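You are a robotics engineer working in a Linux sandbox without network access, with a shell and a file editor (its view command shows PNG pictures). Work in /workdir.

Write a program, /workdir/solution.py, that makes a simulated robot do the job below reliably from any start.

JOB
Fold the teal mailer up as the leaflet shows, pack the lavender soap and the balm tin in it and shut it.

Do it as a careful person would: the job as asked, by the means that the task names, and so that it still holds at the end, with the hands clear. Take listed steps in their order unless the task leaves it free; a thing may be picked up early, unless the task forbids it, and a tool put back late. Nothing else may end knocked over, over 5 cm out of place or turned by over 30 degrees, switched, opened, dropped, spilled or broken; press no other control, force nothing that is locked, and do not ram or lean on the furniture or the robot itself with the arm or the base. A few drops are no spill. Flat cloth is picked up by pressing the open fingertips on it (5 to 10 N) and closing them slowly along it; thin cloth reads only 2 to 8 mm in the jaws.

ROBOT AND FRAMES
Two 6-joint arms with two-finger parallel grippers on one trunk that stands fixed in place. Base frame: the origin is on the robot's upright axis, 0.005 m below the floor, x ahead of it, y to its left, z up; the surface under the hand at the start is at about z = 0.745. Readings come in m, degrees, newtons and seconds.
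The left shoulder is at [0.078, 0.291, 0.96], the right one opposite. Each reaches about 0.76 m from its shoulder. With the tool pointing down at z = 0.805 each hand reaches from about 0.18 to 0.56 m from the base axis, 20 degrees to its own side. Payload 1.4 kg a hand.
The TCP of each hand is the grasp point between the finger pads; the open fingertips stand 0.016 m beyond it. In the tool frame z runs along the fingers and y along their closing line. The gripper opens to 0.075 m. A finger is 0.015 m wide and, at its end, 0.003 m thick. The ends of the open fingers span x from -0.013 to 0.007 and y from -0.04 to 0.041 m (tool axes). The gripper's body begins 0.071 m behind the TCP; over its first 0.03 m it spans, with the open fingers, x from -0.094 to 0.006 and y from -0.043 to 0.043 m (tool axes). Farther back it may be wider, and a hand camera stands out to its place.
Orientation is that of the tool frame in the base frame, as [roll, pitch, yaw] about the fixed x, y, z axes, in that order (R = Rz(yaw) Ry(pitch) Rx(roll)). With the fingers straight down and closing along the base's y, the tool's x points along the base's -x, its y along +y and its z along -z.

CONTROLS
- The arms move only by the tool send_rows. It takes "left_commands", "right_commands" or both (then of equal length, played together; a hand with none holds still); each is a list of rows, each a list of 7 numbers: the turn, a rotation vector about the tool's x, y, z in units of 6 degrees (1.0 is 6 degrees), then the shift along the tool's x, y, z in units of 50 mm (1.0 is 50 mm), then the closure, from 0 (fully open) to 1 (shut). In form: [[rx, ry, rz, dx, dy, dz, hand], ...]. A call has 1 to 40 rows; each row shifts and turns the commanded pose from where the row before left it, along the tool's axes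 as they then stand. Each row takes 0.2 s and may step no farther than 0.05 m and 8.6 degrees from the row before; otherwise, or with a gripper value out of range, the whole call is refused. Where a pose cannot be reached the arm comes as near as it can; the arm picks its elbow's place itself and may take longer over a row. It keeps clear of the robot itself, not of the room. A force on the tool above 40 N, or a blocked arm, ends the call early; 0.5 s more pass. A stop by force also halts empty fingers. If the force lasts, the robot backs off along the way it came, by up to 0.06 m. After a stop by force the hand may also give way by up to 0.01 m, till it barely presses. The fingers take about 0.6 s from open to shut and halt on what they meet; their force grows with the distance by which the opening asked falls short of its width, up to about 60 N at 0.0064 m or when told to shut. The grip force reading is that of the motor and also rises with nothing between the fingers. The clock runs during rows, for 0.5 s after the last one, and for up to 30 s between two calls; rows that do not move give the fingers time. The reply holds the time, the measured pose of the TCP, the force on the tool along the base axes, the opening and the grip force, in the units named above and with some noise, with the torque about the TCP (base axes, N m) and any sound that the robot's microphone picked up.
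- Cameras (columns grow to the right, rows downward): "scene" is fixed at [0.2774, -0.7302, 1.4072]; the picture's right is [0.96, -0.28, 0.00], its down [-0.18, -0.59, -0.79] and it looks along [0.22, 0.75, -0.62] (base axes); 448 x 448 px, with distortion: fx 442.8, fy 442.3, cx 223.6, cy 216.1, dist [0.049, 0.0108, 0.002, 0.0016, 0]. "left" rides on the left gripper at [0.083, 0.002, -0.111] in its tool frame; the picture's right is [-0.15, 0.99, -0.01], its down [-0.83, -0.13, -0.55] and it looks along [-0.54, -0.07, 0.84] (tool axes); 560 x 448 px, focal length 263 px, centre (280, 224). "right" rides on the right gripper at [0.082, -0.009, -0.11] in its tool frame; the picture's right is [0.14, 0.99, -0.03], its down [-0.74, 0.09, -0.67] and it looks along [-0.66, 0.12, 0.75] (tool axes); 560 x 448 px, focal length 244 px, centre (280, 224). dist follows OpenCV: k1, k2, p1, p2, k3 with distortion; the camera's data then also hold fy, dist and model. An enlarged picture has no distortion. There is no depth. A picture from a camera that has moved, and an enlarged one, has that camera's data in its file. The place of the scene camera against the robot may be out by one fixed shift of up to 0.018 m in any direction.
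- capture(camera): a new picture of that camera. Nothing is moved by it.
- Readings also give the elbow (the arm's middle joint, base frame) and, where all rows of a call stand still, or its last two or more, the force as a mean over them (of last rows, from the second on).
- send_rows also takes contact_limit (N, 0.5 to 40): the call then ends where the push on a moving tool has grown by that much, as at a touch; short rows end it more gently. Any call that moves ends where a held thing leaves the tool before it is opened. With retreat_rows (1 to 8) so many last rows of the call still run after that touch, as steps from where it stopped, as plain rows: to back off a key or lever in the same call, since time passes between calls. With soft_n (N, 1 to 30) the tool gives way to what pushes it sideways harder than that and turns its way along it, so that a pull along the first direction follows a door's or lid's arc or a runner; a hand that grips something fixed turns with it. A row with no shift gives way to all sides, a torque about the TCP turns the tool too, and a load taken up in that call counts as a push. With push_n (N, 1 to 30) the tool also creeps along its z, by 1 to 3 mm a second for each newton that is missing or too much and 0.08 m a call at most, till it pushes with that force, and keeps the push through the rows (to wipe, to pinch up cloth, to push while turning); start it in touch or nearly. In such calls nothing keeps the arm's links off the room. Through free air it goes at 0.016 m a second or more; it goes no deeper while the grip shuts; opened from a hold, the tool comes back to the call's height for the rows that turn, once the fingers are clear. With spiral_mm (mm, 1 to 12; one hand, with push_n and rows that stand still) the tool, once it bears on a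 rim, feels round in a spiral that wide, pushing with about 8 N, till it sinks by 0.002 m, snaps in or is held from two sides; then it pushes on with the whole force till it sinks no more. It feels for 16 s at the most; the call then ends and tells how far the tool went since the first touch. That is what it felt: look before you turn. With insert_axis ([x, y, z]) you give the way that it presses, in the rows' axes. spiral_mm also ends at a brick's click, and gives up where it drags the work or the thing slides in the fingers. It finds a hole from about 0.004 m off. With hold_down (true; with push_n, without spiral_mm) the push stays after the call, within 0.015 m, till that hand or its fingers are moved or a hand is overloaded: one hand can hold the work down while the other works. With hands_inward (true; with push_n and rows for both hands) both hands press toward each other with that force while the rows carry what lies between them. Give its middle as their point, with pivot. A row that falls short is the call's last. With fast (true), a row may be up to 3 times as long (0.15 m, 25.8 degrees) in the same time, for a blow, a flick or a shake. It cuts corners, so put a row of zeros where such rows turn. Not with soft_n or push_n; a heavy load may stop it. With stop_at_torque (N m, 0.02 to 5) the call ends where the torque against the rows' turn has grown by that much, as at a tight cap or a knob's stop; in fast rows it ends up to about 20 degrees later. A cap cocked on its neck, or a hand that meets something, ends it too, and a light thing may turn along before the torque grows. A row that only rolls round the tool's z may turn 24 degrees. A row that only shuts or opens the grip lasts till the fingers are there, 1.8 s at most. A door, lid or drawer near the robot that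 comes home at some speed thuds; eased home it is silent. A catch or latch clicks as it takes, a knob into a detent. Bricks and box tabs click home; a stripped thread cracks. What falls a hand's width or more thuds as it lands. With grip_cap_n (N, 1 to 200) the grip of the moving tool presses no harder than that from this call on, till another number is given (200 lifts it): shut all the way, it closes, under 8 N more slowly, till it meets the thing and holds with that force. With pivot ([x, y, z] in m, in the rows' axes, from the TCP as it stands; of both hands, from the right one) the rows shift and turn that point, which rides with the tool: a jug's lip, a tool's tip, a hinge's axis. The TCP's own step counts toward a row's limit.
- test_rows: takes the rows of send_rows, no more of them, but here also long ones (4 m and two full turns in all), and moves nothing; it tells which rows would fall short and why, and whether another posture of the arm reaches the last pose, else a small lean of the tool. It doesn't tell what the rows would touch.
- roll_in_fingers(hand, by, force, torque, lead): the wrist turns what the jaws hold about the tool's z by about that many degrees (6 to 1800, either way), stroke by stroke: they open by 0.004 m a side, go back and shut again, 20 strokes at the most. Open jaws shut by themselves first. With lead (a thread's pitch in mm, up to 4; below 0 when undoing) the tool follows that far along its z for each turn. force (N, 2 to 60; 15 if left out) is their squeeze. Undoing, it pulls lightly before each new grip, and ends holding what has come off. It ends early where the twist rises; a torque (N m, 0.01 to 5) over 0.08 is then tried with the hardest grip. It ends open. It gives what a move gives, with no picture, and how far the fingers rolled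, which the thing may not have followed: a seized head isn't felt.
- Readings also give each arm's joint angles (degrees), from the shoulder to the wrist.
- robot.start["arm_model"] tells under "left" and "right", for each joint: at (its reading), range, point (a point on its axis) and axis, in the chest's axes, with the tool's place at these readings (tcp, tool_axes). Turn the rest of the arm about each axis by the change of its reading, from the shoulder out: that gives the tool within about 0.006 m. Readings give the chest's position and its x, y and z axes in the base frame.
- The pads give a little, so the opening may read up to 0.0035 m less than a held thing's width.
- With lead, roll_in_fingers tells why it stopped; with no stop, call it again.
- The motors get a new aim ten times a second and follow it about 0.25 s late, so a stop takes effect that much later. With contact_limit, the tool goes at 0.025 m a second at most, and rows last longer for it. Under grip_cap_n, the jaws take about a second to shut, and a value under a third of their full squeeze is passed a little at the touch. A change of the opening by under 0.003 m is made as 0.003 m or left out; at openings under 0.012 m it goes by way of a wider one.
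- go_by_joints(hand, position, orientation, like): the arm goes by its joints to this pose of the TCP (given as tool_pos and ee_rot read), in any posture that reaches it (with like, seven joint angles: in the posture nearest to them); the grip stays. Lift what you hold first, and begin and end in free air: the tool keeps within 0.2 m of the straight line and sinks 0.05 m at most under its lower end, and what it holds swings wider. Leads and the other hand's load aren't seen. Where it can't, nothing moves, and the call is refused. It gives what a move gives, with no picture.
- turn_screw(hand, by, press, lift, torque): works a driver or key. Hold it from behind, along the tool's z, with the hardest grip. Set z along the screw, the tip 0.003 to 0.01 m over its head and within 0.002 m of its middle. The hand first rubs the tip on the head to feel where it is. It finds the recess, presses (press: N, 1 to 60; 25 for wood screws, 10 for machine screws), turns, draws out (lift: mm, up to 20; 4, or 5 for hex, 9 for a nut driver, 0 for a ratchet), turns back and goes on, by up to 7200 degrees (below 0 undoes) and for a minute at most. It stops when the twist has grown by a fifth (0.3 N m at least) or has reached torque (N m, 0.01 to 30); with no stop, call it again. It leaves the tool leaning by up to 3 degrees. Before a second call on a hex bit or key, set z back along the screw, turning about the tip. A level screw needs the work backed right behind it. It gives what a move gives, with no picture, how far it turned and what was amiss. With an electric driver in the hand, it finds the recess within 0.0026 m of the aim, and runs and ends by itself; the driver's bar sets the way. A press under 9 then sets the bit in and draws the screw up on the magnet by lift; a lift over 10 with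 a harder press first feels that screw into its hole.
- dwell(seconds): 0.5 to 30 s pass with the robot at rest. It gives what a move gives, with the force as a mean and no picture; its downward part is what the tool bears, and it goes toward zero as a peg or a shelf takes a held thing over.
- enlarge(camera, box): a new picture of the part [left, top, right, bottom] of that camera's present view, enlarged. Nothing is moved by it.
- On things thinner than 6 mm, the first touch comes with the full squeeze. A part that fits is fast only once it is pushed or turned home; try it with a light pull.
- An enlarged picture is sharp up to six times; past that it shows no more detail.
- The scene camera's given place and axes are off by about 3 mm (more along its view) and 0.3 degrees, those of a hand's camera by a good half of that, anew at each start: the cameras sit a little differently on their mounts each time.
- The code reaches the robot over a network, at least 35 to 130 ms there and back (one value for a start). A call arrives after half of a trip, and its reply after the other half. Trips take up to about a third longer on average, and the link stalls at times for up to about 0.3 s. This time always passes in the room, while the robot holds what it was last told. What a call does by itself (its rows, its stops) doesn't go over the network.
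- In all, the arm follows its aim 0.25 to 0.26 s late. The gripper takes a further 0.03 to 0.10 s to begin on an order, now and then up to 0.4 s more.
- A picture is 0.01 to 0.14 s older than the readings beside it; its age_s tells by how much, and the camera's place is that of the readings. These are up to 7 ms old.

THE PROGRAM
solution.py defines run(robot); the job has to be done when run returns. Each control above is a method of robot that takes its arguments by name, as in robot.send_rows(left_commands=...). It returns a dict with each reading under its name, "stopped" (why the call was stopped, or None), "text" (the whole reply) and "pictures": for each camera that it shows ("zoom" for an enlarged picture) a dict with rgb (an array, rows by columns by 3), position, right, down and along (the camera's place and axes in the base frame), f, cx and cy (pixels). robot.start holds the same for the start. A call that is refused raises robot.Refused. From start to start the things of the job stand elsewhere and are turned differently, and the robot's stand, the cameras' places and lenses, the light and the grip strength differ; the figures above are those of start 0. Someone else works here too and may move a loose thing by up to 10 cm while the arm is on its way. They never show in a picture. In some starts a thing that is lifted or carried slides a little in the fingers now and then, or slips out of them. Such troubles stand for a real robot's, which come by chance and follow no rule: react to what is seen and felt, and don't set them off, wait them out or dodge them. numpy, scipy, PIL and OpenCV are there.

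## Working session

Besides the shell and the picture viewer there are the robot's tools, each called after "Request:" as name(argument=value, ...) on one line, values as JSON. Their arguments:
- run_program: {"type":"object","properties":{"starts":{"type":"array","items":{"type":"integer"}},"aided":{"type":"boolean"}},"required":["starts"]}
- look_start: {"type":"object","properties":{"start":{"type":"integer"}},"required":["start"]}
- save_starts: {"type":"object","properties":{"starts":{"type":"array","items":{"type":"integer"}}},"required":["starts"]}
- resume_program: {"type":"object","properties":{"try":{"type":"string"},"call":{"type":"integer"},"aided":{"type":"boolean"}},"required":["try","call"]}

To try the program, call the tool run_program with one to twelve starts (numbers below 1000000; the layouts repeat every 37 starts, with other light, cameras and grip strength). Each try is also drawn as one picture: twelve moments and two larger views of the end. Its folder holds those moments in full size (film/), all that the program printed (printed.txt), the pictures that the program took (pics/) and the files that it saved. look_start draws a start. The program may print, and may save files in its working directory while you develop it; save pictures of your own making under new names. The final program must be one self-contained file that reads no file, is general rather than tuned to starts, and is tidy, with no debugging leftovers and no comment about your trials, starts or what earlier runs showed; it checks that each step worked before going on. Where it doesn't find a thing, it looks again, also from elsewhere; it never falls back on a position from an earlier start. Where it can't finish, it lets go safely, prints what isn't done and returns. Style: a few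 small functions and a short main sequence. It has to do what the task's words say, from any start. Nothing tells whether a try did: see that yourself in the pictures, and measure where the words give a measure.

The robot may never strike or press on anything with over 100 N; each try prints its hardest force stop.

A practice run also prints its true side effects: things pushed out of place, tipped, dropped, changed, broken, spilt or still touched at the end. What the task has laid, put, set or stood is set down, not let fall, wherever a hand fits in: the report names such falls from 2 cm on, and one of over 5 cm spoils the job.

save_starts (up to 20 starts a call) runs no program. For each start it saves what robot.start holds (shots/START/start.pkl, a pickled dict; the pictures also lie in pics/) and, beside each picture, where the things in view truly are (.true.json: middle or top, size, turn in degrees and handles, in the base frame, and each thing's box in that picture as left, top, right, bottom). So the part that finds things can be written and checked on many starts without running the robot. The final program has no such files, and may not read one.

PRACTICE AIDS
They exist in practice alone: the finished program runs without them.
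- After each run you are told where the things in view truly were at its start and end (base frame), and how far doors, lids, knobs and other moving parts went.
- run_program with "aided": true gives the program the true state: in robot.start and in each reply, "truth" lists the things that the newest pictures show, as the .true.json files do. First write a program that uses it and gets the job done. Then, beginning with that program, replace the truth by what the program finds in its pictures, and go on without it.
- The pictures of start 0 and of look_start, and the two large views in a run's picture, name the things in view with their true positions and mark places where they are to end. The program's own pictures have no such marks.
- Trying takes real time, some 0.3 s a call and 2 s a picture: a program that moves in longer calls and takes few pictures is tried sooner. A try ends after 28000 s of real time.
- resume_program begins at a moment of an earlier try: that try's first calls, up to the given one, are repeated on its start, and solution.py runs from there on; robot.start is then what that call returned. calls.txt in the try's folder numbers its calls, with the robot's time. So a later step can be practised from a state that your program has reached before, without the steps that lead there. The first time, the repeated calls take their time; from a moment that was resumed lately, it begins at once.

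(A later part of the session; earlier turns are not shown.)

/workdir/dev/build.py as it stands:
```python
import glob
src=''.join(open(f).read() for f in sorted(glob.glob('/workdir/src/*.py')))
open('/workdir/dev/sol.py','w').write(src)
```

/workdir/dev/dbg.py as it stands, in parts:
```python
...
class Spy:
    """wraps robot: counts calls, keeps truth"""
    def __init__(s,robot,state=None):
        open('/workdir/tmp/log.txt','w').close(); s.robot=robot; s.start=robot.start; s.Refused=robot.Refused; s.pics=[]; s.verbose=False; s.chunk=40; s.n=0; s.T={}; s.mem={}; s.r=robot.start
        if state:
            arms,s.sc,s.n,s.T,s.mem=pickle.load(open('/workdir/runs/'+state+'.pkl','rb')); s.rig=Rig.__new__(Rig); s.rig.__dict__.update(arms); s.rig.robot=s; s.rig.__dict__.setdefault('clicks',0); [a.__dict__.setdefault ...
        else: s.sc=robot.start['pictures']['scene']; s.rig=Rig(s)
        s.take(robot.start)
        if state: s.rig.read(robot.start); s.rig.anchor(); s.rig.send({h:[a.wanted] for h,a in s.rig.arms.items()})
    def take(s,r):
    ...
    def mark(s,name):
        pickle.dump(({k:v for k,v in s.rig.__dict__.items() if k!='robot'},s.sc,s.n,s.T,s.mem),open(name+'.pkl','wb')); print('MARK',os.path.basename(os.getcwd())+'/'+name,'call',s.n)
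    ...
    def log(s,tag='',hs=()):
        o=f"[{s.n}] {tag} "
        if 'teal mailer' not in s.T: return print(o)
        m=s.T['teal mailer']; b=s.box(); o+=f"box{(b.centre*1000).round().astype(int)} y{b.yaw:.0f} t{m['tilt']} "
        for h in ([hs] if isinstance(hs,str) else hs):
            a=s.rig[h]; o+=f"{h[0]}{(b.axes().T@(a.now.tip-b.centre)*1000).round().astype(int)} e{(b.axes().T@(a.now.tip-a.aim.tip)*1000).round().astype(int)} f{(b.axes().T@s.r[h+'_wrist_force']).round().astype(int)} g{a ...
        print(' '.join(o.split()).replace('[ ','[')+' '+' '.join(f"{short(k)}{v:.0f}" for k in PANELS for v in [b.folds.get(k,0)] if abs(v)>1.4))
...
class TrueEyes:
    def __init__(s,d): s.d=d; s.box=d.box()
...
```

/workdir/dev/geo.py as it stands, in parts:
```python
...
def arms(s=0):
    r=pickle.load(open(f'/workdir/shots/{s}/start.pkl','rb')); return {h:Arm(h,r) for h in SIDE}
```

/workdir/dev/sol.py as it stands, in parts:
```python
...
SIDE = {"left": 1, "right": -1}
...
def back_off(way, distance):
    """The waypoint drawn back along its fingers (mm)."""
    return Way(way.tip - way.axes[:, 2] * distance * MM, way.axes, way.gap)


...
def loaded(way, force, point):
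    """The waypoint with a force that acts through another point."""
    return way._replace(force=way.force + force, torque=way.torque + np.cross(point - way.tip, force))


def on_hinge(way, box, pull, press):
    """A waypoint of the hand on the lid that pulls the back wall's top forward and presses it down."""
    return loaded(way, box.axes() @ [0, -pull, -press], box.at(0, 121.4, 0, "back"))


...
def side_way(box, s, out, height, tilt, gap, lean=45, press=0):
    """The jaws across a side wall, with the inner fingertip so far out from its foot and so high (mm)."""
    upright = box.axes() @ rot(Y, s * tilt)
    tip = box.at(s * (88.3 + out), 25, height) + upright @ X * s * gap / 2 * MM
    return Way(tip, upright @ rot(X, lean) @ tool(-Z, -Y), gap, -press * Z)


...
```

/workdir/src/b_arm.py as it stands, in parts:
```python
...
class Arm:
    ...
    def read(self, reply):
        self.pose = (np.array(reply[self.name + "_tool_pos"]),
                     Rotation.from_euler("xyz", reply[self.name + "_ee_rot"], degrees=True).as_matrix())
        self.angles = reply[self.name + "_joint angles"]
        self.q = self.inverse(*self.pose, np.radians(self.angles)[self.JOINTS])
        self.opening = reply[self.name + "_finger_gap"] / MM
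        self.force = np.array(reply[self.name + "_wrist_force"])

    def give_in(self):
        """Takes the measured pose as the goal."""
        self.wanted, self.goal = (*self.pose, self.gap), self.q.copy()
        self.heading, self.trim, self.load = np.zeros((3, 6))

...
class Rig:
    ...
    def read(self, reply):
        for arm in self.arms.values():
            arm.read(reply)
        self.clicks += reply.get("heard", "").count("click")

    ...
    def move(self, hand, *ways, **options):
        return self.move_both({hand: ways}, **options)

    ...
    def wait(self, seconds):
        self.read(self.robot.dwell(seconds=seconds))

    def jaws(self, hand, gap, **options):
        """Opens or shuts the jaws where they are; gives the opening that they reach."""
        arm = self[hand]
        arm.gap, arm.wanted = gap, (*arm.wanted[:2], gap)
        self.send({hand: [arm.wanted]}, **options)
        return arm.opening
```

```bash
cd /workdir && sed 's/ fe-7. be-6.//' tmp/log.txt
```

```text
[177] start box[388 3 747] y-89 t0 l[-56 65 150] e[-5 -1 -6] f[0 -2 3] g2.0 r[185 28 43] e[2 -2 -3] f[0 -1 -1] g0.0 F56 B86 L2 fe+75 be+68
[189] look box[379 13 748] y-88 t1 l[-52 81 151] e[-7 -2 3] f[-2 3 3] g2.0 r[217 33 0] e[3 1 -4] f[2 2 -2] g0.0 F72 B79 L4 fe+75 be+68 o+5 t+3 i+3
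> roll_over
[192] . box[377 14 747] y-89 t0 r[95 32 99] e[1 4 5] f[0 1 1] g75.1 F69 B78 L6 fe+96 be+99 o+92 t+20 i+12
   # 193 {'stopped': 'stopped in row 22 (right hand): the held thing left the tool; the commanded pose is now the measured one'}
[193] . box[378 14 747] y-89 t0 r[69 24 33] e[-2 -3 6] f[2 -2 5] g43.5 F69 B78 L6 fe+94 be+94 o+91 t+35 i+101
[196] . box[378 14 747] y-89 t0 l[-57 79 148] e[-2 4 -2] f[2 4 8] g2.0 r[69 23 32] e[-2 -3 4] f[2 -3 9] g43.5 F69 B78 L7 fe+94 be+92 o+91 t+34 i+103
[197] . box[378 14 747] y-88 t0 l[-57 78 148] e[-2 4 -3] f[2 2 9] g2.0 F69 B78 L7 fe+93 be+92 o+91 t+33 i+103
> pinch_side
[200] . box[378 14 747] y-88 t0 r[75 24 30] e[4 -2 2] f[2 -4 10] g29.9 F70 B91 L-6 fe+90 be+90 o+90 t+34 i+116
[201] . box[378 14 747] y-88 t0 r[80 23 28] e[5 -3 4] f[2 -4 16] g18.0 F70 B91 L-6 fe+90 be+92 o+90 t+43 i+122
[202] . box[376 13 747] y-87 t0 r[85 23 28] e[3 -3 3] f[1 1 5] g9.0 F70 B91 L-7 fe+90 be+90 o+90 t+54 i+124
[203] . box[376 13 747] y-87 t0 r[85 23 28] e[-1 -3 3] f[-1 1 3] g8.7 F70 B91 L-7 fe+90 be+90 o+90 t+55 i+124
> press_ridge
[206] . box[376 12 747] y-87 t0 r[85 19 21] e[1 -7 5] f[1 -7 28] g8.1 F77 B91 L-7 fe+90 be+90 o+90 t+56 i+123
   # 207 {'stopped': 'stopped in row 1 (right hand): the force on the tool passed its limit at 46 N (the readings are from after the stop); the commanded pose is now the measured one'}
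[207] . box[376 12 747] y-87 t0 r[80 24 20] e[-4 -3 4] f[2 -4 8] g16.8 F78 B91 L-7 fe+90 be+90 o+90 t+45 i+124
[210] . box[376 12 747] y-87 t0 r[82 19 15] e[-2 -7 -1] f[1 -5 24] g13.3 F80 B91 L-7 fe+90 be+90 o+90 t+50 i+124
[211] . box[376 12 747] y-87 t0 l[-56 63 150] e[0 -6 -1] f[1 2 4] g2.0 F80 B91 L-7 fe+90 be+90 o+90 t+51 i+123
   # 212 {'stopped': 'stopped in row 1 (right hand): the held thing left the tool; the commanded pose is now the measured one'}
[212] . box[376 12 747] y-87 t0 l[-55 64 151] e[0 -4 0] f[0 -1 0] g2.0 F80 B91 L-7 fe+90 be+90 o+90 t+53 i+122
[215] . box[376 12 747] y-87 t0 l[-56 63 150] e[-1 -6 -1] f[0 1 9] g2.0 r[83 22 18] e[-1 -4 2] f[-1 1 6] g12.5 F81 B91 L-7 fe+90 be+90 o+90 t+54 i+121
[216] . box[376 12 747] y-87 t0 l[-56 62 149] e[-1 -7 -2] f[0 2 7] g2.0 r[83 19 15] e[-1 -7 -1] f[-2 0 14] g12.2 F81 B91 L-7 fe+90 be+90 o+90 t+55 i+121
   # 217 {'stopped': 'stopped in row 1 (right hand): the held thing left the tool; the commanded pose is now the measured one'}
[217] . box[376 12 747] y-87 t0 r[83 23 18] e[-1 -3 2] f[1 -3 8] g12.2 F81 B91 L-7 fe+90 be+90 o+90 t+56 i+119
[220] . box[376 12 747] y-87 t0 l[-56 63 150] e[-1 -6 -1] f[0 3 7] g2.0 r[83 22 18] e[-1 -4 2] f[0 0 7] g12.2 F81 B91 L-7 fe+90 be+90 o+90 t+56 i+119
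[221] . box[376 12 747] y-87 t0 l[-57 62 149] e[-1 -6 -2] f[1 1 5] g2.0 r[84 19 14] e[-1 -7 -2] f[-4 0 17] g11.9 F81 B91 L-7 fe+90 be+90 o+90 t+57 i+119
[222] . box[376 12 747] y-87 t0 r[83 18 14] e[-1 -8 -2] f[-3 -2 22] g11.9 F81 B91 L-7 fe+90 be+90 o+90 t+57 i+119
[223] . box[375 12 747] y-87 t0 r[83 19 13] e[-1 -8 -3] f[-2 -2 21] g11.9 F81 B91 L-7 fe+90 be+90 o+90 t+59 i+117
[224] . box[375 12 747] y-87 t0 r[83 19 13] e[-1 -8 -3] f[-3 -2 22] g11.9 F82 B91 L-7 fe+90 be+90 o+90 t+61 i+115
[225] . box[375 12 747] y-87 t0 r[83 19 13] e[-1 -7 -3] f[-3 -1 21] g11.9 F82 B91 L-7 fe+90 be+90 o+90 t+62 i+114
[226] . box[375 12 747] y-87 t0 r[83 19 13] e[-1 -8 -3] f[-3 -1 21] g11.9 F82 B91 L-7 fe+90 be+90 o+90 t+64 i+113
[227] . box[375 12 747] y-87 t0 r[85 19 13] e[0 -8 -3] f[0 -3 22] g8.4 F82 B91 L-7 fe+90 be+90 o+90 t+66 i+114
[228] . box[375 12 747] y-87 t0 r[85 22 15] e[0 -5 -1] f[-1 -6 18] g8.4 F82 B91 L-7 fe+90 be+90 o+90 t+66 i+114
[229] . box[375 12 747] y-87 t0 r[85 23 16] e[0 -4 0] f[1 -5 10] g8.4 F82 B91 L-7 fe+90 be+90 o+90 t+66 i+114
[235] look box[376 12 747] y-87 t0 l[-288 -63 201] e[3 -1 0] f[1 1 0] g75.1 r[85 23 16] e[0 -3 0] f[0 -3 9] g8.4 F82 B91 L-4 fe+90 be+90 o+90 t+66 i+114
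> press_ridge
[240] . box[381 13 749] y-88 t1 r[86 17 10] e[1 -4 -3] f[-2 2 19] g8.4 F86 B91 L-4 fe+90 be+90 o+90 t+66 i+114
[241] . box[381 13 749] y-88 t2 r[85 17 10] e[-1 -4 -3] f[-1 0 19] g12.5 F87 B91 L-4 fe+90 be+90 o+90 t+70 i+107
[242] . box[380 13 749] y-88 t1 r[85 17 10] e[-1 -4 -3] f[-3 0 19] g11.3 F87 B91 L-4 fe+90 be+90 o+90 t+70 i+109
[243] . box[380 13 749] y-88 t1 r[85 17 10] e[-1 -4 -3] f[-1 0 19] g11.3 F87 B90 L-4 fe+90 be+90 o+90 t+70 i+109
[244] . box[380 13 749] y-88 t1 r[85 17 10] e[-1 -4 -3] f[-1 1 19] g11.3 F87 B90 L-4 fe+90 be+90 o+90 t+70 i+109
[245] . box[380 13 748] y-87 t1 r[85 17 11] e[0 -4 -3] f[-2 0 20] g8.7 F87 B90 L-4 fe+90 be+90 o+90 t+71 i+109
[246] . box[380 13 748] y-87 t1 r[84 22 14] e[-1 1 0] f[-1 0 13] g8.7 F87 B90 L-4 fe+90 be+90 o+90 t+71 i+109
[247] . box[380 13 748] y-87 t1 r[85 23 15] e[0 2 1] f[-2 0 10] g8.7 F87 B90 L-4 fe+90 be+90 o+90 t+71 i+109
[249] look box[378 14 748] y-86 t1 l[-98 -94 121] e[2 6 4] f[1 0 0] g0.0 r[86 23 16] e[-1 2 2] f[0 1 8] g8.7 F87 B90 L-4 fe+90 be+90 o+90 t+71 i+109
MARK 061_start0/b call 249
> second_side
[250] . box[378 14 748] y-86 t1 r[85 23 16] e[-2 2 2] f[-1 0 8] g8.7 F87 B90 L-4 fe+90 be+90 o+90 t+71 i+109
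[251] . box[379 -3 749] y-89 t1 r[87 25 19] e[4 -5 -4] f[-1 1 -2] g8.7 F87 B90 L-4 fe+90 be+90 o+90 t+71 i+109
[251] look box[379 -3 749] y-89 t1 l[-114 -107 117] e[-1 -2 1] f[1 -1 0] g0.0 r[87 25 19] e[4 -5 -4] f[-1 1 -2] g8.7 F87 B90 L-4 fe+90 be+90 o+90 t+71 i+109
[252] . box[374 -13 754] y-89 t4 r[88 25 13] e[10 -6 -6] f[-1 1 -2] g8.7 F87 B90 L-4 fe+90 be+90 o+90 t+71 i+109
[253] . box[374 -6 759] y-88 t6 r[88 25 10] e[3 -4 -5] f[0 1 -2] g8.7 F87 B90 L-4 fe+90 be+90 o+90 t+71 i+109
[254] . box[374 -6 760] y-88 t6 l[-264 33 55] e[-3 -1 -4] f[0 -2 0] g0.0 F87 B90 L-4 fe+90 be+90 o+90 t+71 i+109
[255] . box[374 -6 760] y-88 t6 l[-246 28 -7] e[0 -6 -3] f[0 1 1] g0.0 F87 B90 L-4 fe+90 be+90 o+90 t+71 i+109
[256] . box[373 -6 760] y-88 t6 l[-247 37 -5] e[-1 2 -1] f[-1 0 -1] g0.0 F87 B90 L-4 fe+90 be+90 o+90 t+71 i+109
[257] . box[373 -6 760] y-88 t6 l[-246 34 -4] e[0 0 0] f[0 0 -2] g0.0 F87 B90 L-4 fe+90 be+90 o+90 t+71 i+109
[258] . box[373 -6 760] y-88 t6 l[-206 33 -7] e[0 -1 -1] f[0 1 -1] g0.0 F87 B90 L-4 fe+90 be+90 o+90 t+71 i+109
[259] . box[376 -6 758] y-88 t2 r[86 23 14] e[3 -3 -1] f[1 -1 0] g8.7 F87 B90 L-4 fe+90 be+90 o+90 t+71 i+109 o-4 t-2 i-2
[260] . box[376 -7 753] y-88 t1 r[85 23 17] e[3 -4 -3] f[1 -2 1] g8.7 F87 B90 L-4 fe+90 be+90 o+90 t+71 i+109 o-7 t-3 i-3
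[261] . box[373 -9 749] y-88 t2 r[84 22 15] e[5 -8 -9] f[1 1 6] g8.7 F87 B90 L-4 fe+90 be+90 o+90 t+71 i+109 o-7 t-4 i-3
[262] . box[372 -9 749] y-88 t2 r[84 22 15] e[5 -9 -9] f[-1 -1 7] g8.7 F87 B90 L-4 fe+90 be+90 o+90 t+71 i+109 o-7 t-4 i-3
> roll_over
[263] . box[371 -11 748] y-87 t1 l[-101 41 98] e[-1 5 4] f[1 1 1] g75.1 F87 B83 L-4 fe+90 be+90 o+90 t+71 i+109 fe-90 be-90 o-90 t-22 i-9
[264] . box[371 -11 748] y-87 t1 l[-76 28 20] e[0 -8 -8] f[-2 0 2] g45.2 F87 B83 L-4 fe+90 be+90 o+90 t+71 i+109 fe-90 be-90 o-90 t-86 i-64
> pinch_side
[266] . box[372 -11 747] y-87 t0 l[-81 26 19] e[-5 -9 -10] f[2 1 3] g12.8 F87 B84 L-4 fe+90 be+90 o+90 t+71 i+109 fe-89 be-89 o-90 t-71 i-105
[267] . box[372 -9 747] y-88 t0 l[-85 26 18] e[3 -8 -8] f[4 1 5] g9.0 F87 B84 L-4 fe+90 be+90 o+90 t+71 i+109 fe-90 be-90 o-90 t-71 i-109
[268] . box[372 -8 747] y-88 t0 l[-85 26 18] e[5 -8 -8] f[3 -1 3] g8.7 F87 B84 L-4 fe+90 be+90 o+90 t+71 i+109 fe-90 be-90 o-90 t-72 i-109
> press_ridge
[270] . box[371 -8 747] y-88 t0 l[-85 26 16] e[4 -9 -1] f[0 -6 25] g8.7 F87 B84 L-4 fe+90 be+90 o+90 t+71 i+109 fe-90 be-90 o-90 t-74 i-107
   # 271 {'heard': 'click, click'}
[271] . box[371 -8 747] y-88 t0 l[-86 25 12] e[3 -10 -5] f[0 0 20] g12.2 F87 B84 L-4 fe+90 be+90 o+90 t+71 i+109 fe-90 be-90 o-90 t-89 i-92
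[272] . box[371 -8 747] y-88 t0 l[-85 25 11] e[4 -10 -6] f[-1 -4 21] g9.0 F87 B84 L-4 fe+90 be+90 o+90 t+71 i+109 fe-90 be-90 o-90 t-89 i-91
[273] . box[371 -8 747] y-88 t0 l[-85 26 13] e[4 -9 -4] f[-1 -6 16] g9.0 F87 B84 L-4 fe+90 be+90 o+90 t+71 i+109 fe-90 be-90 o-90 t-89 i-91
[274] . box[371 -8 747] y-88 t0 l[-85 27 14] e[4 -8 -3] f[-1 -4 13] g9.0 F87 B84 L-4 fe+90 be+90 o+90 t+71 i+109 fe-90 be-90 o-90 t-89 i-91
[275] look box[371 -8 747] y-88 t0 l[-85 27 14] e[4 -8 -3] f[-1 -4 13] g9.0 r[85 22 16] e[4 -9 -10] f[1 -3 10] g8.7 F87 B84 L-4 fe+90 be+90 o+90 t+71 i+109 fe-90 be-90 o-90 t-89 i-91
MARK 061_start0/c call 275
```

```bash
cd /workdir
cat > solution.py <<'E'
import sys; sys.path.insert(0,'/workdir/dev')
from dbg import *
def run(robot):
    d=Spy(robot,'061_start0/c'); rig=d.rig; eyes=TrueEyes(d); d.log('start',list(SIDE)); d.verbose=True
    box=eyes.box; hand='right'
    way = side_way(box, -SIDE[hand], -9, 13, 0, 12)._replace(gap=None)
    rig.jaws(hand,12)
    for press in (10,14,17,20,22,24,26,28,30,32):
        rig.move(hand,*[loaded(way, -press * Z, back_off(way, 80).tip)]*4,step=3)
        if d.box().folds[('top',1)]>85: break
    rig.move(hand,way); d.mark('a')
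E
python3 dev/build.py
```

```text
(no output)
```

Request:
resume_program(try="061_start0", call=275, aided=true)

```text
start 0: the program ran to its end; ended at 544 s after 9 calls; force stops 1, the hardest at 46 N; side effects: gift right side is still touched; gift left side is still touched; gift left inner is still touched; gift right roll is still touched; gift left roll is still touched; picture: runs/062_start0/film.png
truly, at the start (base frame, m): teal mailer middle [0.424, 0.087, 0.747], turned 111.0 degrees; lavender soap middle [0.304, -0.266, 0.756], turned 176.0 degrees; teal mailer inside top [0.421, 0.086, 0.748], turned 111.0 degrees; balm tin middle [0.436, 0.391, 0.754], turned -72.0 degrees; teal mailer right back ear middle [0.304, 0.159, 0.747], turned to 0.0 degrees (shut 90.0, open 0.0); teal mailer right lid wing middle [0.224, 0.119, 0.747], turned to 0.0 degrees (shut 90.0, open 0.0); teal mailer right outer wall middle [0.382, 0.201, 0.747], turned to -0.0 degrees (shut 90.0, open 0.0); teal mailer right wall top middle [0.369, 0.234, 0.747], turned to 0.0 degrees (shut 90.0, open 0.0); teal mailer back wall middle [0.341, 0.056, 0.747], turned to -0.0 degrees (shut 90.0, open 0.0); teal mailer left lid wing middle [0.295, -0.07, 0.747], turned to 0.0 degrees (shut 90.0, open 0.0); teal mailer right inner wall middle [0.357, 0.267, 0.747], turned to 0.0 degrees (shut 90.0, open 0.0); teal mailer lid middle [0.259, 0.025, 0.747], turned to -0.0 degrees (shut 90.0, open 0.0); teal mailer tuck flap middle [0.181, -0.005, 0.747], turned to -0.0 degrees (shut 90.0, open 0.0); teal mailer left back ear middle [0.381, -0.047, 0.747], turned to 0.0 degrees (shut 90.0, open 0.0); teal mailer right front ear middle [0.468, 0.221, 0.747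], turned to -0.0 degrees (shut 90.0, open 0.0); teal mailer front wall middle [0.507, 0.119, 0.747], turned to 0.0 degrees (shut 90.0, open 0.0)
truly, at the end (base frame, m): teal mailer middle [0.372, -0.008, 0.747], turned -88.0 degrees; lavender soap middle [0.475, -0.416, 0.756], turned 143.0 degrees; teal mailer inside top [0.376, -0.008, 0.748], turned -88.0 degrees; balm tin middle [0.436, 0.391, 0.754], turned -72.0 degrees; teal mailer left outer wall middle [0.368, 0.08, 0.78], turned to 90.1 degrees (shut 90.0, open 0.0); teal mailer right outer wall middle [0.375, -0.097, 0.78], turned to 89.5 degrees (shut 90.0, open 0.0); teal mailer right inner wall middle [0.375, -0.09, 0.78], turned to 93.4 degrees (shut 90.0, open 0.0); teal mailer left inner wall middle [0.368, 0.073, 0.78], turned to 91.1 degrees (shut 90.0, open 0.0); teal mailer right back ear middle [0.408, -0.092, 0.779], turned to 89.5 degrees (shut 90.0, open 0.0); teal mailer left back ear middle [0.401, 0.078, 0.779], turned to 89.6 degrees (shut 90.0, open 0.0); teal mailer right wall top middle [0.375, -0.094, 0.812], turned to 86.0 degrees (shut 90.0, open 0.0); teal mailer left wall top middle [0.368, 0.076, 0.812], turned to 89.4 degrees (shut 90.0, open 0.0); teal mailer left front ear middle [0.336, 0.075, 0.779], turned to 89.6 degrees (shut 90.0, open 0.0); teal mailer right front ear middle [0.343, -0.095, 0.779], turned to 89.5 degrees (shut 90.0, open 0.0); teal mailer back wall middle [0.429, -0.006, 0.78], turned to 87.6 degrees (shut 90.0, open 0.0); teal mailer right lid wing middle [0.441, -0.107, 0.867], turned to 0.0 degrees (shut 90.0, open 0.0)
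truly, parts that move: teal mailer right back ear turns from 90 (shut) to 0 (open) degrees: 0 at the start, 0 to 99.4 on the way, 89.5 at the end; teal mailer right lid wing turns from 90 (shut) to 0 (open) degrees: 0 at the start, 0 to 0 on the way, 0 at the end; teal mailer right outer wall turns from 90 (shut) to 0 (open) degrees: -0 at the start, -0 to 92.1 on the way, 89.5 at the end; teal mailer right wall top turns from 90 (shut) to 0 (open) degrees: 0 at the start, 0 to 86 on the way, 86 at the end; teal mailer back wall turns from 90 (shut) to 0 (open) degrees: -0 at the start, -0 to 91.4 on the way, 87.6 at the end; teal mailer left lid wing turns from 90 (shut) to 0 (open) degrees: 0 at the start, 0 to 0.9 on the way, 0.9 at the end; teal mailer right inner wall turns from 90 (shut) to 0 (open) degrees: 0 at the start, 0 to 124 on the way, 93.4 at the end; teal mailer lid turns from 90 (shut) to 0 (open) degrees: -0 at the start, -7.2 to 6.6 on the way, -3.6 at the end
```

```bash
cd /workdir && sed 's/ [fb]e[-+][0-9]*//g' tmp/log.txt
```

```text
[279] start box[372 -8 747] y-88 t0 l[-85 26 14] e[4 -8 -3] f[0 -2 11] g9.0 r[84 21 16] e[4 -9 -10] f[0 -1 6] g8.7 F87 B84 L-4 o+90 t+71 i+109 o-90 t-89 i-91
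[280] . box[372 -8 747] y-88 t0 r[85 19 14] e[5 -12 -12] f[-1 1 7] g11.6 F87 B86 L-4 o+90 t+70 i+109 o-90 t-89 i-91
   # 281 {'heard': 'click, click'}
[281] . box[372 -8 747] y-88 t0 r[84 20 13] e[-1 -5 0] f[-2 -2 19] g11.3 F87 B87 L-4 o+90 t+85 i+95 o-90 t-89 i-91
[282] . box[372 -8 747] y-88 t0 r[84 20 12] e[-1 -5 -1] f[-2 -3 19] g11.3 F87 B87 L-4 o+90 t+86 i+94 o-90 t-89 i-91
[283] . box[372 -8 747] y-88 t0 r[85 21 14] e[0 -4 1] f[-2 -4 13] g11.3 F87 B87 L-4 o+90 t+86 i+93 o-90 t-89 i-91
[284] . box[372 -8 747] y-88 t0 r[86 22 15] e[0 -3 2] f[0 -5 10] g11.6 F87 B88 L-4 o+90 t+86 i+93 o-90 t-89 i-91
MARK 062_start0/a call 284
```

```bash
cd /workdir
cat > solution.py <<'E'
import sys; sys.path.insert(0,'/workdir/dev')
from dbg import *
def run(robot):
    d=Spy(robot,'061_start0/b',fresh=229); rig=d.rig; eyes=TrueEyes(d); d.log('start',list(SIDE)); d.verbose=True
    box=eyes.box; hand='right'
    rig.move('left',on_hinge(rig['left'].now,box,2,4))
    way = side_way(box, -SIDE[hand], -10, 13, 0, 12)._replace(gap=None)
    rig.jaws(hand,12)
    for press in (6,10,14,17,20,22,24,26,26,26,26,26,26,26,26,26):
        rig.move(hand,*[loaded(way, -press * Z, back_off(way, 80).tip)]*8,step=3)
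        if d.box().folds[('top',1)]>85: break
    rig.move(hand,way); d.mark('a')
E
python3 - <<'E'
p='/workdir/dev/dbg.py'; s=open(p).read()
s=s.replace("def __init__(s,robot,state=None):","def __init__(s,robot,state=None,fresh=0):")
s=s.replace("        if state: s.rig.read","""        if fresh:
            s.n=fresh
            for a in s.rig.arms.values(): a.read(robot.start); a.gap=0 if robot.start[a.name+'_finger_force']>10 else a.opening; a.give_in()
        if state: s.rig.read""")
open(p,'w').write(s)
E
python3 dev/build.py
```

```text
(no output)
```

Request:
resume_program(try="061_start0", call=229, aided=true)

```text
start 0: the program ran to its end; ended at 509 s after 24 calls; force stops 1, the hardest at 46 N; side effects: gift lid is still touched; gift flap is still touched; gift right side is still touched; gift right inner is still touched; gift right roll is still touched; picture: runs/063_start0/film.png
truly, at the start (base frame, m): teal mailer middle [0.424, 0.087, 0.747], turned 111.0 degrees; lavender soap middle [0.304, -0.266, 0.756], turned 176.0 degrees; teal mailer inside top [0.421, 0.086, 0.748], turned 111.0 degrees; balm tin middle [0.436, 0.391, 0.754], turned -72.0 degrees; teal mailer right back ear middle [0.304, 0.159, 0.747], turned to 0.0 degrees (shut 90.0, open 0.0); teal mailer right lid wing middle [0.224, 0.119, 0.747], turned to 0.0 degrees (shut 90.0, open 0.0); teal mailer right outer wall middle [0.382, 0.201, 0.747], turned to -0.0 degrees (shut 90.0, open 0.0); teal mailer right wall top middle [0.369, 0.234, 0.747], turned to 0.0 degrees (shut 90.0, open 0.0); teal mailer back wall middle [0.341, 0.056, 0.747], turned to -0.0 degrees (shut 90.0, open 0.0); teal mailer left lid wing middle [0.295, -0.07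, 0.747], turned to 0.0 degrees (shut 90.0, open 0.0); teal mailer right inner wall middle [0.357, 0.267, 0.747], turned to 0.0 degrees (shut 90.0, open 0.0); teal mailer lid middle [0.259, 0.025, 0.747], turned to -0.0 degrees (shut 90.0, open 0.0); teal mailer tuck flap middle [0.181, -0.005, 0.747], turned to -0.0 degrees (shut 90.0, open 0.0); teal mailer left back ear middle [0.381, -0.047, 0.747], turned to 0.0 degrees (shut 90.0, open 0.0); teal mailer right front ear middle [0.468, 0.221, 0.747], turned to -0.0 degrees (shut 90.0, open 0.0); teal mailer front wall middle [0.507, 0.119, 0.747], turned to 0.0 degrees (shut 90.0, open 0.0)
truly, at the end (base frame, m): teal mailer middle [0.375, 0.013, 0.747], turned -86.0 degrees; lavender soap middle [0.475, -0.416, 0.756], turned 143.0 degrees; teal mailer inside top [0.379, 0.013, 0.748], turned -86.0 degrees; balm tin middle [0.436, 0.391, 0.754], turned -72.0 degrees; teal mailer right back ear middle [0.412, -0.07, 0.778], turned to 89.5 degrees (shut 90.0, open 0.0); teal mailer right outer wall middle [0.381, -0.075, 0.78], turned to 89.8 degrees (shut 90.0, open 0.0); teal mailer right inner wall middle [0.38, -0.068, 0.782], turned to 107.8 degrees (shut 90.0, open 0.0); teal mailer right wall top middle [0.381, -0.072, 0.813], turned to 69.6 degrees (shut 90.0, open 0.0); teal mailer right front ear middle [0.345, -0.075, 0.781], turned to 89.5 degrees (shut 90.0, open 0.0); teal mailer left lid wing middle [0.429, 0.118, 0.867], turned to 0.9 degrees (shut 90.0, open 0.0); teal mailer tuck flap middle [0.445, 0.018, 0.95], turned to 0.2 degrees (shut 90.0, open 0.0); teal mailer lid middle [0.436, 0.017, 0.867], turned to -6.8 degrees (shut 90.0, open 0.0); teal mailer back wall middle [0.431, 0.017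, 0.78], turned to 90.6 degrees (shut 90.0, open 0.0); teal mailer right lid wing middle [0.444, -0.084, 0.867], turned to 0.0 degrees (shut 90.0, open 0.0); teal mailer front wall middle [0.314, 0.008, 0.779], turned to 82.4 degrees (shut 90.0, open 0.0); teal mailer left back ear middle [0.401, 0.109, 0.778], turned to 68.8 degrees (shut 90.0, open 0.0)
truly, parts that move: teal mailer right back ear turns from 90 (shut) to 0 (open) degrees: 0 at the start, 0 to 99.4 on the way, 89.5 at the end; teal mailer right lid wing turns from 90 (shut) to 0 (open) degrees: 0 at the start, 0 to 0 on the way, 0 at the end; teal mailer right outer wall turns from 90 (shut) to 0 (open) degrees: -0 at the start, -0 to 92.1 on the way, 89.8 at the end; teal mailer right wall top turns from 90 (shut) to 0 (open) degrees: 0 at the start, 0 to 69.7 on the way, 69.6 at the end; teal mailer back wall turns from 90 (shut) to 0 (open) degrees: -0 at the start, -0 to 91.4 on the way, 90.6 at the end; teal mailer left lid wing turns from 90 (shut) to 0 (open) degrees: 0 at the start, 0 to 0.9 on the way, 0.9 at the end; teal mailer right inner wall turns from 90 (shut) to 0 (open) degrees: 0 at the start, 0 to 124 on the way, 107.8 at the end; teal mailer lid turns from 90 (shut) to 0 (open) degrees: -0 at the start, -7.2 to 6.6 on the way, -6.8 at the end
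```

```bash
cd /workdir && sed 's/ [fb]e[-+][0-9]*//g' tmp/log.txt
```

```text
[232] start box[376 12 747] y-87 t0 l[-55 64 151] e[2 3 2] f[0 1 5] g2.0 r[85 24 18] e[0 2 2] f[0 -3 4] g8.4 F82 B91 L-7 o+90 t+66 i+114
[233] . box[376 12 747] y-87 t0 l[-56 63 151] e[-1 -1 0] f[0 2 4] g2.0 F82 B91 L-7 o+90 t+66 i+114
[234] . box[376 12 747] y-87 t0 r[85 24 18] e[0 2 2] f[0 -1 3] g11.6 F82 B91 L-7 o+90 t+64 i+114
[235] . box[375 12 747] y-87 t0 r[84 24 16] e[-1 -2 3] f[0 -3 14] g11.6 F82 B91 L-7 o+90 t+67 i+110
[236] . box[375 12 747] y-87 t0 r[83 23 15] e[-1 -3 2] f[2 -4 17] g11.6 F82 B91 L-7 o+90 t+68 i+109
[237] . box[375 13 747] y-87 t0 r[84 22 14] e[-2 -3 1] f[0 -4 19] g11.6 F82 B91 L-7 o+90 t+70 i+108
[238] . box[375 13 747] y-86 t0 r[84 21 14] e[-2 -4 1] f[0 -3 23] g11.6 F82 B91 L-7 o+90 t+70 i+108
[239] . box[375 13 747] y-86 t0 r[85 18 12] e[-1 -6 -1] f[0 -3 26] g11.6 F82 B91 L-7 o+90 t+70 i+108
[240] . box[375 13 747] y-86 t0 r[86 17 11] e[0 -8 -2] f[1 -2 27] g11.6 F82 B91 L-7 o+90 t+70 i+108
[241] . box[375 13 747] y-86 t0 r[86 15 7] e[0 -10 -6] f[1 -3 28] g11.6 F82 B91 L-7 o+90 t+70 i+108
[242] . box[375 13 747] y-86 t0 r[86 15 7] e[0 -10 -6] f[-1 -3 30] g11.6 F82 B91 L-7 o+90 t+70 i+108
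[243] . box[375 13 747] y-86 t0 r[86 15 7] e[0 -10 -6] f[-1 -5 30] g11.6 F82 B91 L-7 o+90 t+70 i+108
[244] . box[375 13 747] y-86 t0 r[86 15 7] e[0 -10 -6] f[-1 -3 30] g11.6 F82 B91 L-7 o+90 t+70 i+108
[245] . box[375 13 747] y-86 t0 r[86 15 7] e[0 -10 -6] f[0 -4 29] g11.6 F82 B91 L-7 o+90 t+70 i+108
[246] . box[375 13 747] y-86 t0 r[86 15 7] e[0 -10 -6] f[0 -4 29] g11.6 F82 B91 L-7 o+90 t+70 i+108
[247] . box[375 13 747] y-86 t0 r[86 15 7] e[0 -10 -6] f[-1 -3 29] g11.6 F82 B91 L-7 o+90 t+70 i+108
[248] . box[375 13 747] y-86 t0 r[86 15 7] e[0 -10 -6] f[0 -3 29] g11.6 F82 B91 L-7 o+90 t+70 i+108
[249] . box[375 13 747] y-86 t0 r[86 15 7] e[0 -10 -6] f[0 -3 28] g11.6 F82 B91 L-7 o+90 t+70 i+108
[250] . box[375 13 747] y-86 t0 r[86 15 7] e[0 -10 -6] f[-1 -3 29] g11.6 F82 B91 L-7 o+90 t+70 i+108
[251] . box[375 13 747] y-86 t0 r[85 20 13] e[-1 -5 0] f[-1 0 21] g11.6 F82 B91 L-7 o+90 t+70 i+108
[252] . box[375 13 747] y-86 t0 r[85 23 16] e[-1 -1 3] f[-1 -2 15] g11.6 F82 B91 L-7 o+90 t+70 i+108
[253] . box[375 13 747] y-86 t0 r[85 25 17] e[-1 0 4] f[0 -5 12] g11.6 F82 B91 L-7 o+90 t+70 i+108
MARK 063_start0/a call 253
```

```bash
cd /workdir
cat > solution.py <<'E'
import sys; sys.path.insert(0,'/workdir/dev')
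from dbg import *
def run(robot):
    d=Spy(robot,'061_start0/b',fresh=229); rig=d.rig; eyes=TrueEyes(d); d.log('start',list(SIDE)); d.verbose=True
    box=eyes.box; hand='right'
    rig.move('left',on_hinge(rig['left'].now,box,2,4))
    way = side_way(box, -SIDE[hand], -9.5, 13, 0, 12)._replace(gap=None)
    W=lambda press: loaded(way, -press * Z, back_off(way, 80).tip)
    for k in range(5):
        rig.jaws(hand,0,grip_cap_n=40)
        rig.move(hand,W(10),W(16),W(20),W(20),step=3)
        rig.jaws(hand,0,grip_cap_n=5)
        for i in range(3):
            if not rig.clicks: rig.wait(3); d.log('w',hand)
        if rig.clicks: break
    rig.move(hand,way); d.mark('a')
E
python3 dev/build.py
```

```text
(no output)
```

Request:
resume_program(try="061_start0", call=229, aided=true)

```text
start 0: the program ran to its end; ended at 542 s after 37 calls; force stops 0; side effects: gift lid is still touched; gift flap is still touched; gift right side is still touched; gift right inner is still touched; gift right roll is still touched; picture: runs/064_start0/film.png
truly, at the start (base frame, m): teal mailer middle [0.424, 0.087, 0.747], turned 111.0 degrees; lavender soap middle [0.304, -0.266, 0.756], turned 176.0 degrees; teal mailer inside top [0.421, 0.086, 0.748], turned 111.0 degrees; balm tin middle [0.436, 0.391, 0.754], turned -72.0 degrees; teal mailer right back ear middle [0.304, 0.159, 0.747], turned to 0.0 degrees (shut 90.0, open 0.0); teal mailer right lid wing middle [0.224, 0.119, 0.747], turned to 0.0 degrees (shut 90.0, open 0.0); teal mailer right outer wall middle [0.382, 0.201, 0.747], turned to -0.0 degrees (shut 90.0, open 0.0); teal mailer right wall top middle [0.369, 0.234, 0.747], turned to 0.0 degrees (shut 90.0, open 0.0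); teal mailer back wall middle [0.341, 0.056, 0.747], turned to -0.0 degrees (shut 90.0, open 0.0); teal mailer left lid wing middle [0.295, -0.07, 0.747], turned to 0.0 degrees (shut 90.0, open 0.0); teal mailer right inner wall middle [0.357, 0.267, 0.747], turned to 0.0 degrees (shut 90.0, open 0.0); teal mailer lid middle [0.259, 0.025, 0.747], turned to -0.0 degrees (shut 90.0, open 0.0); teal mailer tuck flap middle [0.181, -0.005, 0.747], turned to -0.0 degrees (shut 90.0, open 0.0); teal mailer left back ear middle [0.381, -0.047, 0.747], turned to 0.0 degrees (shut 90.0, open 0.0); teal mailer right front ear middle [0.468, 0.221, 0.747], turned to -0.0 degrees (shut 90.0, open 0.0); teal mailer front wall middle [0.507, 0.119, 0.747], turned to 0.0 degrees (shut 90.0, open 0.0)
truly, at the end (base frame, m): teal mailer middle [0.375, 0.013, 0.747], turned -85.0 degrees; lavender soap middle [0.475, -0.416, 0.756], turned 143.0 degrees; teal mailer inside top [0.379, 0.013, 0.748], turned -85.0 degrees; balm tin middle [0.436, 0.391, 0.754], turned -72.0 degrees; teal mailer right outer wall middle [0.382, -0.075, 0.78], turned to 90.1 degrees (shut 90.0, open 0.0); teal mailer right inner wall middle [0.381, -0.069, 0.783], turned to 112.9 degrees (shut 90.0, open 0.0); teal mailer right wall top middle [0.382, -0.072, 0.813], turned to 67.1 degrees (shut 90.0, open 0.0); teal mailer right front ear middle [0.346, -0.075, 0.781], turned to 89.6 degrees (shut 90.0, open 0.0); teal mailer left lid wing middle [0.428, 0.118, 0.867], turned to 0.9 degrees (shut 90.0, open 0.0); teal mailer tuck flap middle [0.446, 0.018, 0.95], turned to 0.2 degrees (shut 90.0, open 0.0); teal mailer lid middle [0.437, 0.018, 0.867], turned to -7.4 degrees (shut 90.0, open 0.0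); teal mailer back wall middle [0.431, 0.017, 0.78], turned to 90.8 degrees (shut 90.0, open 0.0); teal mailer right lid wing middle [0.445, -0.083, 0.867], turned to 0.0 degrees (shut 90.0, open 0.0); teal mailer front wall middle [0.314, 0.008, 0.779], turned to 82.2 degrees (shut 90.0, open 0.0); teal mailer left back ear middle [0.4, 0.109, 0.778], turned to 68.8 degrees (shut 90.0, open 0.0); teal mailer left front ear middle [0.331, 0.102, 0.781], turned to 73.0 degrees (shut 90.0, open 0.0)
truly, parts that move: teal mailer right back ear turns from 90 (shut) to 0 (open) degrees: 0 at the start, 0 to 0 on the way, 0 at the end; teal mailer right lid wing turns from 90 (shut) to 0 (open) degrees: 0 at the start, 0 to 0 on the way, 0 at the end; teal mailer right outer wall turns from 90 (shut) to 0 (open) degrees: -0 at the start, -0 to 90.2 on the way, 90.1 at the end; teal mailer right wall top turns from 90 (shut) to 0 (open) degrees: 0 at the start, 0 to 67.2 on the way, 67.1 at the end; teal mailer back wall turns from 90 (shut) to 0 (open) degrees: -0 at the start, -0 to 91.1 on the way, 90.8 at the end; teal mailer left lid wing turns from 90 (shut) to 0 (open) degrees: 0 at the start, 0 to 0.9 on the way, 0.9 at the end; teal mailer right inner wall turns from 90 (shut) to 0 (open) degrees: 0 at the start, 0 to 114.3 on the way, 112.9 at the end; teal mailer lid turns from 90 (shut) to 0 (open) degrees: -0 at the start, -7.4 to -0 on the way, -7.4 at the end
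```

```bash
cd /workdir && sed 's/ [fb]e[-+][0-9]*//g' tmp/log.txt
```

```text
[232] start box[376 12 747] y-87 t0 l[-55 64 151] e[2 3 2] f[0 1 5] g2.0 r[85 24 18] e[0 2 2] f[0 -3 4] g8.4 F82 B91 L-7 o+90 t+66 i+114
[233] . box[376 12 747] y-87 t0 l[-56 63 151] e[-1 -1 0] f[1 2 4] g2.0 F82 B91 L-7 o+90 t+66 i+114
[234] . box[376 12 747] y-87 t0 r[85 24 18] e[0 2 2] f[1 -2 4] g8.4 F82 B91 L-7 o+90 t+66 i+114
[235] . box[375 12 747] y-87 t0 r[84 20 13] e[-1 -6 0] f[-1 -3 25] g8.4 F82 B91 L-7 o+90 t+66 i+114
[236] . box[375 13 747] y-86 t0 r[86 19 13] e[-1 -6 0] f[-1 -3 24] g8.4 F82 B91 L-7 o+90 t+66 i+114
[237] w box[375 13 747] y-86 t0 r[85 19 13] e[-1 -6 0] f[-1 -4 24] g8.4 F82 B91 L-7 o+90 t+66 i+114
[238] w box[375 13 747] y-86 t0 r[85 19 13] e[-1 -6 0] f[-1 -4 25] g8.4 F82 B91 L-7 o+90 t+66 i+114
[239] w box[375 13 747] y-86 t0 r[85 19 13] e[-1 -6 0] f[0 -4 24] g8.4 F82 B91 L-7 o+90 t+66 i+114
[240] . box[375 13 747] y-86 t0 r[85 19 13] e[-1 -6 0] f[0 -4 24] g8.4 F82 B91 L-7 o+90 t+66 i+114
[241] . box[375 13 747] y-86 t0 r[85 19 12] e[-1 -6 -1] f[0 -3 26] g8.4 F82 B91 L-7 o+90 t+66 i+114
[242] . box[375 13 747] y-86 t0 r[86 18 12] e[0 -6 -1] f[0 -4 27] g8.4 F82 B91 L-7 o+90 t+66 i+114
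[243] w box[375 13 747] y-86 t0 r[86 18 12] e[0 -6 -1] f[0 -3 26] g8.4 F82 B91 L-7 o+90 t+66 i+114
[244] w box[375 13 747] y-86 t0 r[86 18 12] e[-1 -6 -1] f[0 -4 26] g8.4 F82 B91 L-7 o+90 t+66 i+114
[245] w box[375 13 747] y-86 t0 r[86 18 12] e[-1 -6 -1] f[0 -3 26] g8.4 F82 B91 L-7 o+90 t+66 i+114
[246] . box[375 13 747] y-86 t0 r[86 18 12] e[-1 -6 -1] f[0 -3 27] g8.4 F82 B91 L-7 o+90 t+66 i+114
[247] . box[375 13 747] y-86 t0 r[85 18 12] e[-1 -6 -1] f[-1 -4 27] g8.4 F82 B91 L-7 o+90 t+66 i+114
[248] . box[375 13 747] y-86 t0 r[85 18 12] e[-1 -6 -1] f[-1 -3 26] g8.4 F82 B91 L-7 o+90 t+66 i+114
[249] w box[375 13 747] y-86 t0 r[85 18 12] e[-1 -6 -1] f[0 -4 26] g8.4 F82 B91 L-7 o+90 t+66 i+113
[250] w box[375 13 747] y-86 t0 r[85 18 12] e[-1 -6 -1] f[0 -3 26] g8.4 F82 B91 L-7 o+90 t+67 i+113
[251] w box[375 13 747] y-86 t0 r[85 19 12] e[-1 -6 -1] f[0 -3 25] g8.4 F82 B91 L-7 o+90 t+67 i+113
[252] . box[375 13 747] y-86 t0 r[85 18 12] e[-1 -6 -1] f[0 -3 25] g8.4 F82 B91 L-7 o+90 t+67 i+113
[253] . box[375 13 747] y-86 t0 r[86 18 12] e[0 -6 -1] f[0 -4 25] g8.4 F82 B91 L-7 o+90 t+67 i+113
[254] . box[375 13 747] y-86 t0 r[86 18 12] e[-1 -6 -1] f[-1 -3 26] g8.4 F82 B91 L-7 o+90 t+67 i+113
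[255] w box[375 13 747] y-86 t0 r[86 18 12] e[-1 -6 -1] f[0 -4 25] g8.4 F82 B91 L-7 o+90 t+67 i+113
[256] w box[375 13 747] y-86 t0 r[86 18 12] e[-1 -6 -1] f[-1 -4 26] g8.4 F82 B91 L-7 o+90 t+67 i+113
[257] w box[375 13 747] y-86 t0 r[86 18 12] e[-1 -6 -1] f[-1 -4 25] g8.4 F82 B91 L-7 o+90 t+67 i+113
[258] . box[375 13 747] y-86 t0 r[86 18 12] e[-1 -6 -1] f[-1 -5 25] g8.4 F82 B91 L-7 o+90 t+67 i+113
[259] . box[375 13 747] y-86 t0 r[86 18 12] e[-1 -6 -1] f[-2 -2 24] g8.4 F82 B91 L-7 o+90 t+67 i+113
[260] . box[375 13 747] y-86 t0 r[86 18 12] e[-1 -6 -1] f[-2 -3 23] g8.4 F82 B91 L-7 o+90 t+67 i+113
[261] w box[375 13 747] y-86 t0 r[86 18 12] e[-1 -6 -1] f[-2 -2 24] g8.4 F82 B91 L-7 o+90 t+67 i+113
[262] w box[375 13 747] y-86 t0 r[86 18 12] e[-1 -6 -1] f[-1 -3 23] g8.4 F82 B91 L-7 o+90 t+67 i+113
[263] w box[375 13 747] y-86 t0 r[86 18 12] e[-1 -6 -1] f[-1 -1 24] g8.4 F82 B91 L-7 o+90 t+67 i+113
[264] . box[375 13 747] y-86 t0 r[85 22 16] e[-1 -2 3] f[-3 1 18] g8.4 F82 B91 L-7 o+90 t+67 i+113
[265] . box[375 13 747] y-85 t0 r[86 24 17] e[0 0 4] f[-1 -3 12] g8.4 F82 B91 L-7 o+90 t+67 i+113
[266] . box[375 13 747] y-85 t0 r[86 24 17] e[0 0 4] f[-1 -2 14] g8.4 F82 B91 L-7 o+90 t+67 i+113
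MARK 064_start0/a call 266
```

```bash
cd /workdir
cat > solution.py <<'E'
import sys; sys.path.insert(0,'/workdir/dev')
from dbg import *
def run(robot):
    d=Spy(robot,'061_start0/b',fresh=229); rig=d.rig; eyes=TrueEyes(d); d.log('start',list(SIDE)); d.verbose=True
    box=eyes.box; hand='right'
    rig.move('left',on_hinge(rig['left'].now,box,2,4))
    way = side_way(box, -SIDE[hand], -9.5, 13, 0, 12)._replace(gap=None)
    W=lambda press: loaded(way, -press * Z, back_off(way, 80).tip)
    for k in range(6):
        rig.jaws(hand,0,grip_cap_n=40)
        rig.move(hand,W(10),W(16),W(18),W(18),step=3)
        rig.jaws(hand,12)
        if not rig.clicks: rig.wait(3); d.log('w',hand)
        if rig.clicks: break
    rig.move(hand,way); d.mark('a')
E
python3 dev/build.py
```

```text
(no output)
```

Request:
resume_program(try="061_start0", call=229, aided=true)

```text
start 0: the program ran to its end; ended at 515 s after 30 calls; force stops 0; side effects: gift lid is still touched; gift flap is still touched; gift left dust is still touched; gift right side is still touched; gift right roll is still touched; picture: runs/065_start0/film.png
truly, at the start (base frame, m): teal mailer middle [0.424, 0.087, 0.747], turned 111.0 degrees; lavender soap middle [0.304, -0.266, 0.756], turned 176.0 degrees; teal mailer inside top [0.421, 0.086, 0.748], turned 111.0 degrees; balm tin middle [0.436, 0.391, 0.754], turned -72.0 degrees; teal mailer right back ear middle [0.304, 0.159, 0.747], turned to 0.0 degrees (shut 90.0, open 0.0); teal mailer right lid wing middle [0.224, 0.119, 0.747], turned to 0.0 degrees (shut 90.0, open 0.0); teal mailer right outer wall middle [0.382, 0.201, 0.747], turned to -0.0 degrees (shut 90.0, open 0.0); teal mailer right wall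 top middle [0.369, 0.234, 0.747], turned to 0.0 degrees (shut 90.0, open 0.0); teal mailer back wall middle [0.341, 0.056, 0.747], turned to -0.0 degrees (shut 90.0, open 0.0); teal mailer left lid wing middle [0.295, -0.07, 0.747], turned to 0.0 degrees (shut 90.0, open 0.0); teal mailer right inner wall middle [0.357, 0.267, 0.747], turned to 0.0 degrees (shut 90.0, open 0.0); teal mailer lid middle [0.259, 0.025, 0.747], turned to -0.0 degrees (shut 90.0, open 0.0); teal mailer tuck flap middle [0.181, -0.005, 0.747], turned to -0.0 degrees (shut 90.0, open 0.0); teal mailer left back ear middle [0.381, -0.047, 0.747], turned to 0.0 degrees (shut 90.0, open 0.0); teal mailer right front ear middle [0.468, 0.221, 0.747], turned to -0.0 degrees (shut 90.0, open 0.0); teal mailer front wall middle [0.507, 0.119, 0.747], turned to 0.0 degrees (shut 90.0, open 0.0)
truly, at the end (base frame, m): teal mailer middle [0.374, 0.012, 0.747], turned -85.0 degrees; lavender soap middle [0.475, -0.416, 0.756], turned 143.0 degrees; teal mailer inside top [0.378, 0.013, 0.748], turned -85.0 degrees; balm tin middle [0.436, 0.391, 0.754], turned -72.0 degrees; teal mailer right outer wall middle [0.382, -0.076, 0.78], turned to 89.8 degrees (shut 90.0, open 0.0); teal mailer right inner wall middle [0.381, -0.069, 0.782], turned to 108.7 degrees (shut 90.0, open 0.0); teal mailer right wall top middle [0.381, -0.073, 0.813], turned to 69.8 degrees (shut 90.0, open 0.0); teal mailer right front ear middle [0.346, -0.075, 0.781], turned to 89.5 degrees (shut 90.0, open 0.0); teal mailer left lid wing middle [0.428, 0.118, 0.867], turned to 0.9 degrees (shut 90.0, open 0.0); teal mailer tuck flap middle [0.446, 0.018, 0.95], turned to 0.2 degrees (shut 90.0, open 0.0); teal mailer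 lid middle [0.436, 0.017, 0.867], turned to -7.4 degrees (shut 90.0, open 0.0); teal mailer back wall middle [0.43, 0.017, 0.78], turned to 90.7 degrees (shut 90.0, open 0.0); teal mailer right lid wing middle [0.444, -0.083, 0.867], turned to 0.0 degrees (shut 90.0, open 0.0); teal mailer front wall middle [0.314, 0.007, 0.779], turned to 82.5 degrees (shut 90.0, open 0.0); teal mailer left back ear middle [0.399, 0.109, 0.778], turned to 68.8 degrees (shut 90.0, open 0.0); teal mailer left front ear middle [0.33, 0.101, 0.781], turned to 73.0 degrees (shut 90.0, open 0.0)
truly, parts that move: teal mailer right back ear turns from 90 (shut) to 0 (open) degrees: 0 at the start, 0 to 0 on the way, 0 at the end; teal mailer right lid wing turns from 90 (shut) to 0 (open) degrees: 0 at the start, 0 to 0 on the way, 0 at the end; teal mailer right outer wall turns from 90 (shut) to 0 (open) degrees: -0 at the start, -0 to 90.2 on the way, 89.8 at the end; teal mailer right wall top turns from 90 (shut) to 0 (open) degrees: 0 at the start, 0 to 70.2 on the way, 69.8 at the end; teal mailer back wall turns from 90 (shut) to 0 (open) degrees: -0 at the start, -0 to 91.1 on the way, 90.7 at the end; teal mailer left lid wing turns from 90 (shut) to 0 (open) degrees: 0 at the start, 0 to 0.9 on the way, 0.9 at the end; teal mailer right inner wall turns from 90 (shut) to 0 (open) degrees: 0 at the start, 0 to 114.3 on the way, 108.7 at the end; teal mailer lid turns from 90 (shut) to 0 (open) degrees: -0 at the start, -7.4 to -0 on the way, -7.4 at the end
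```

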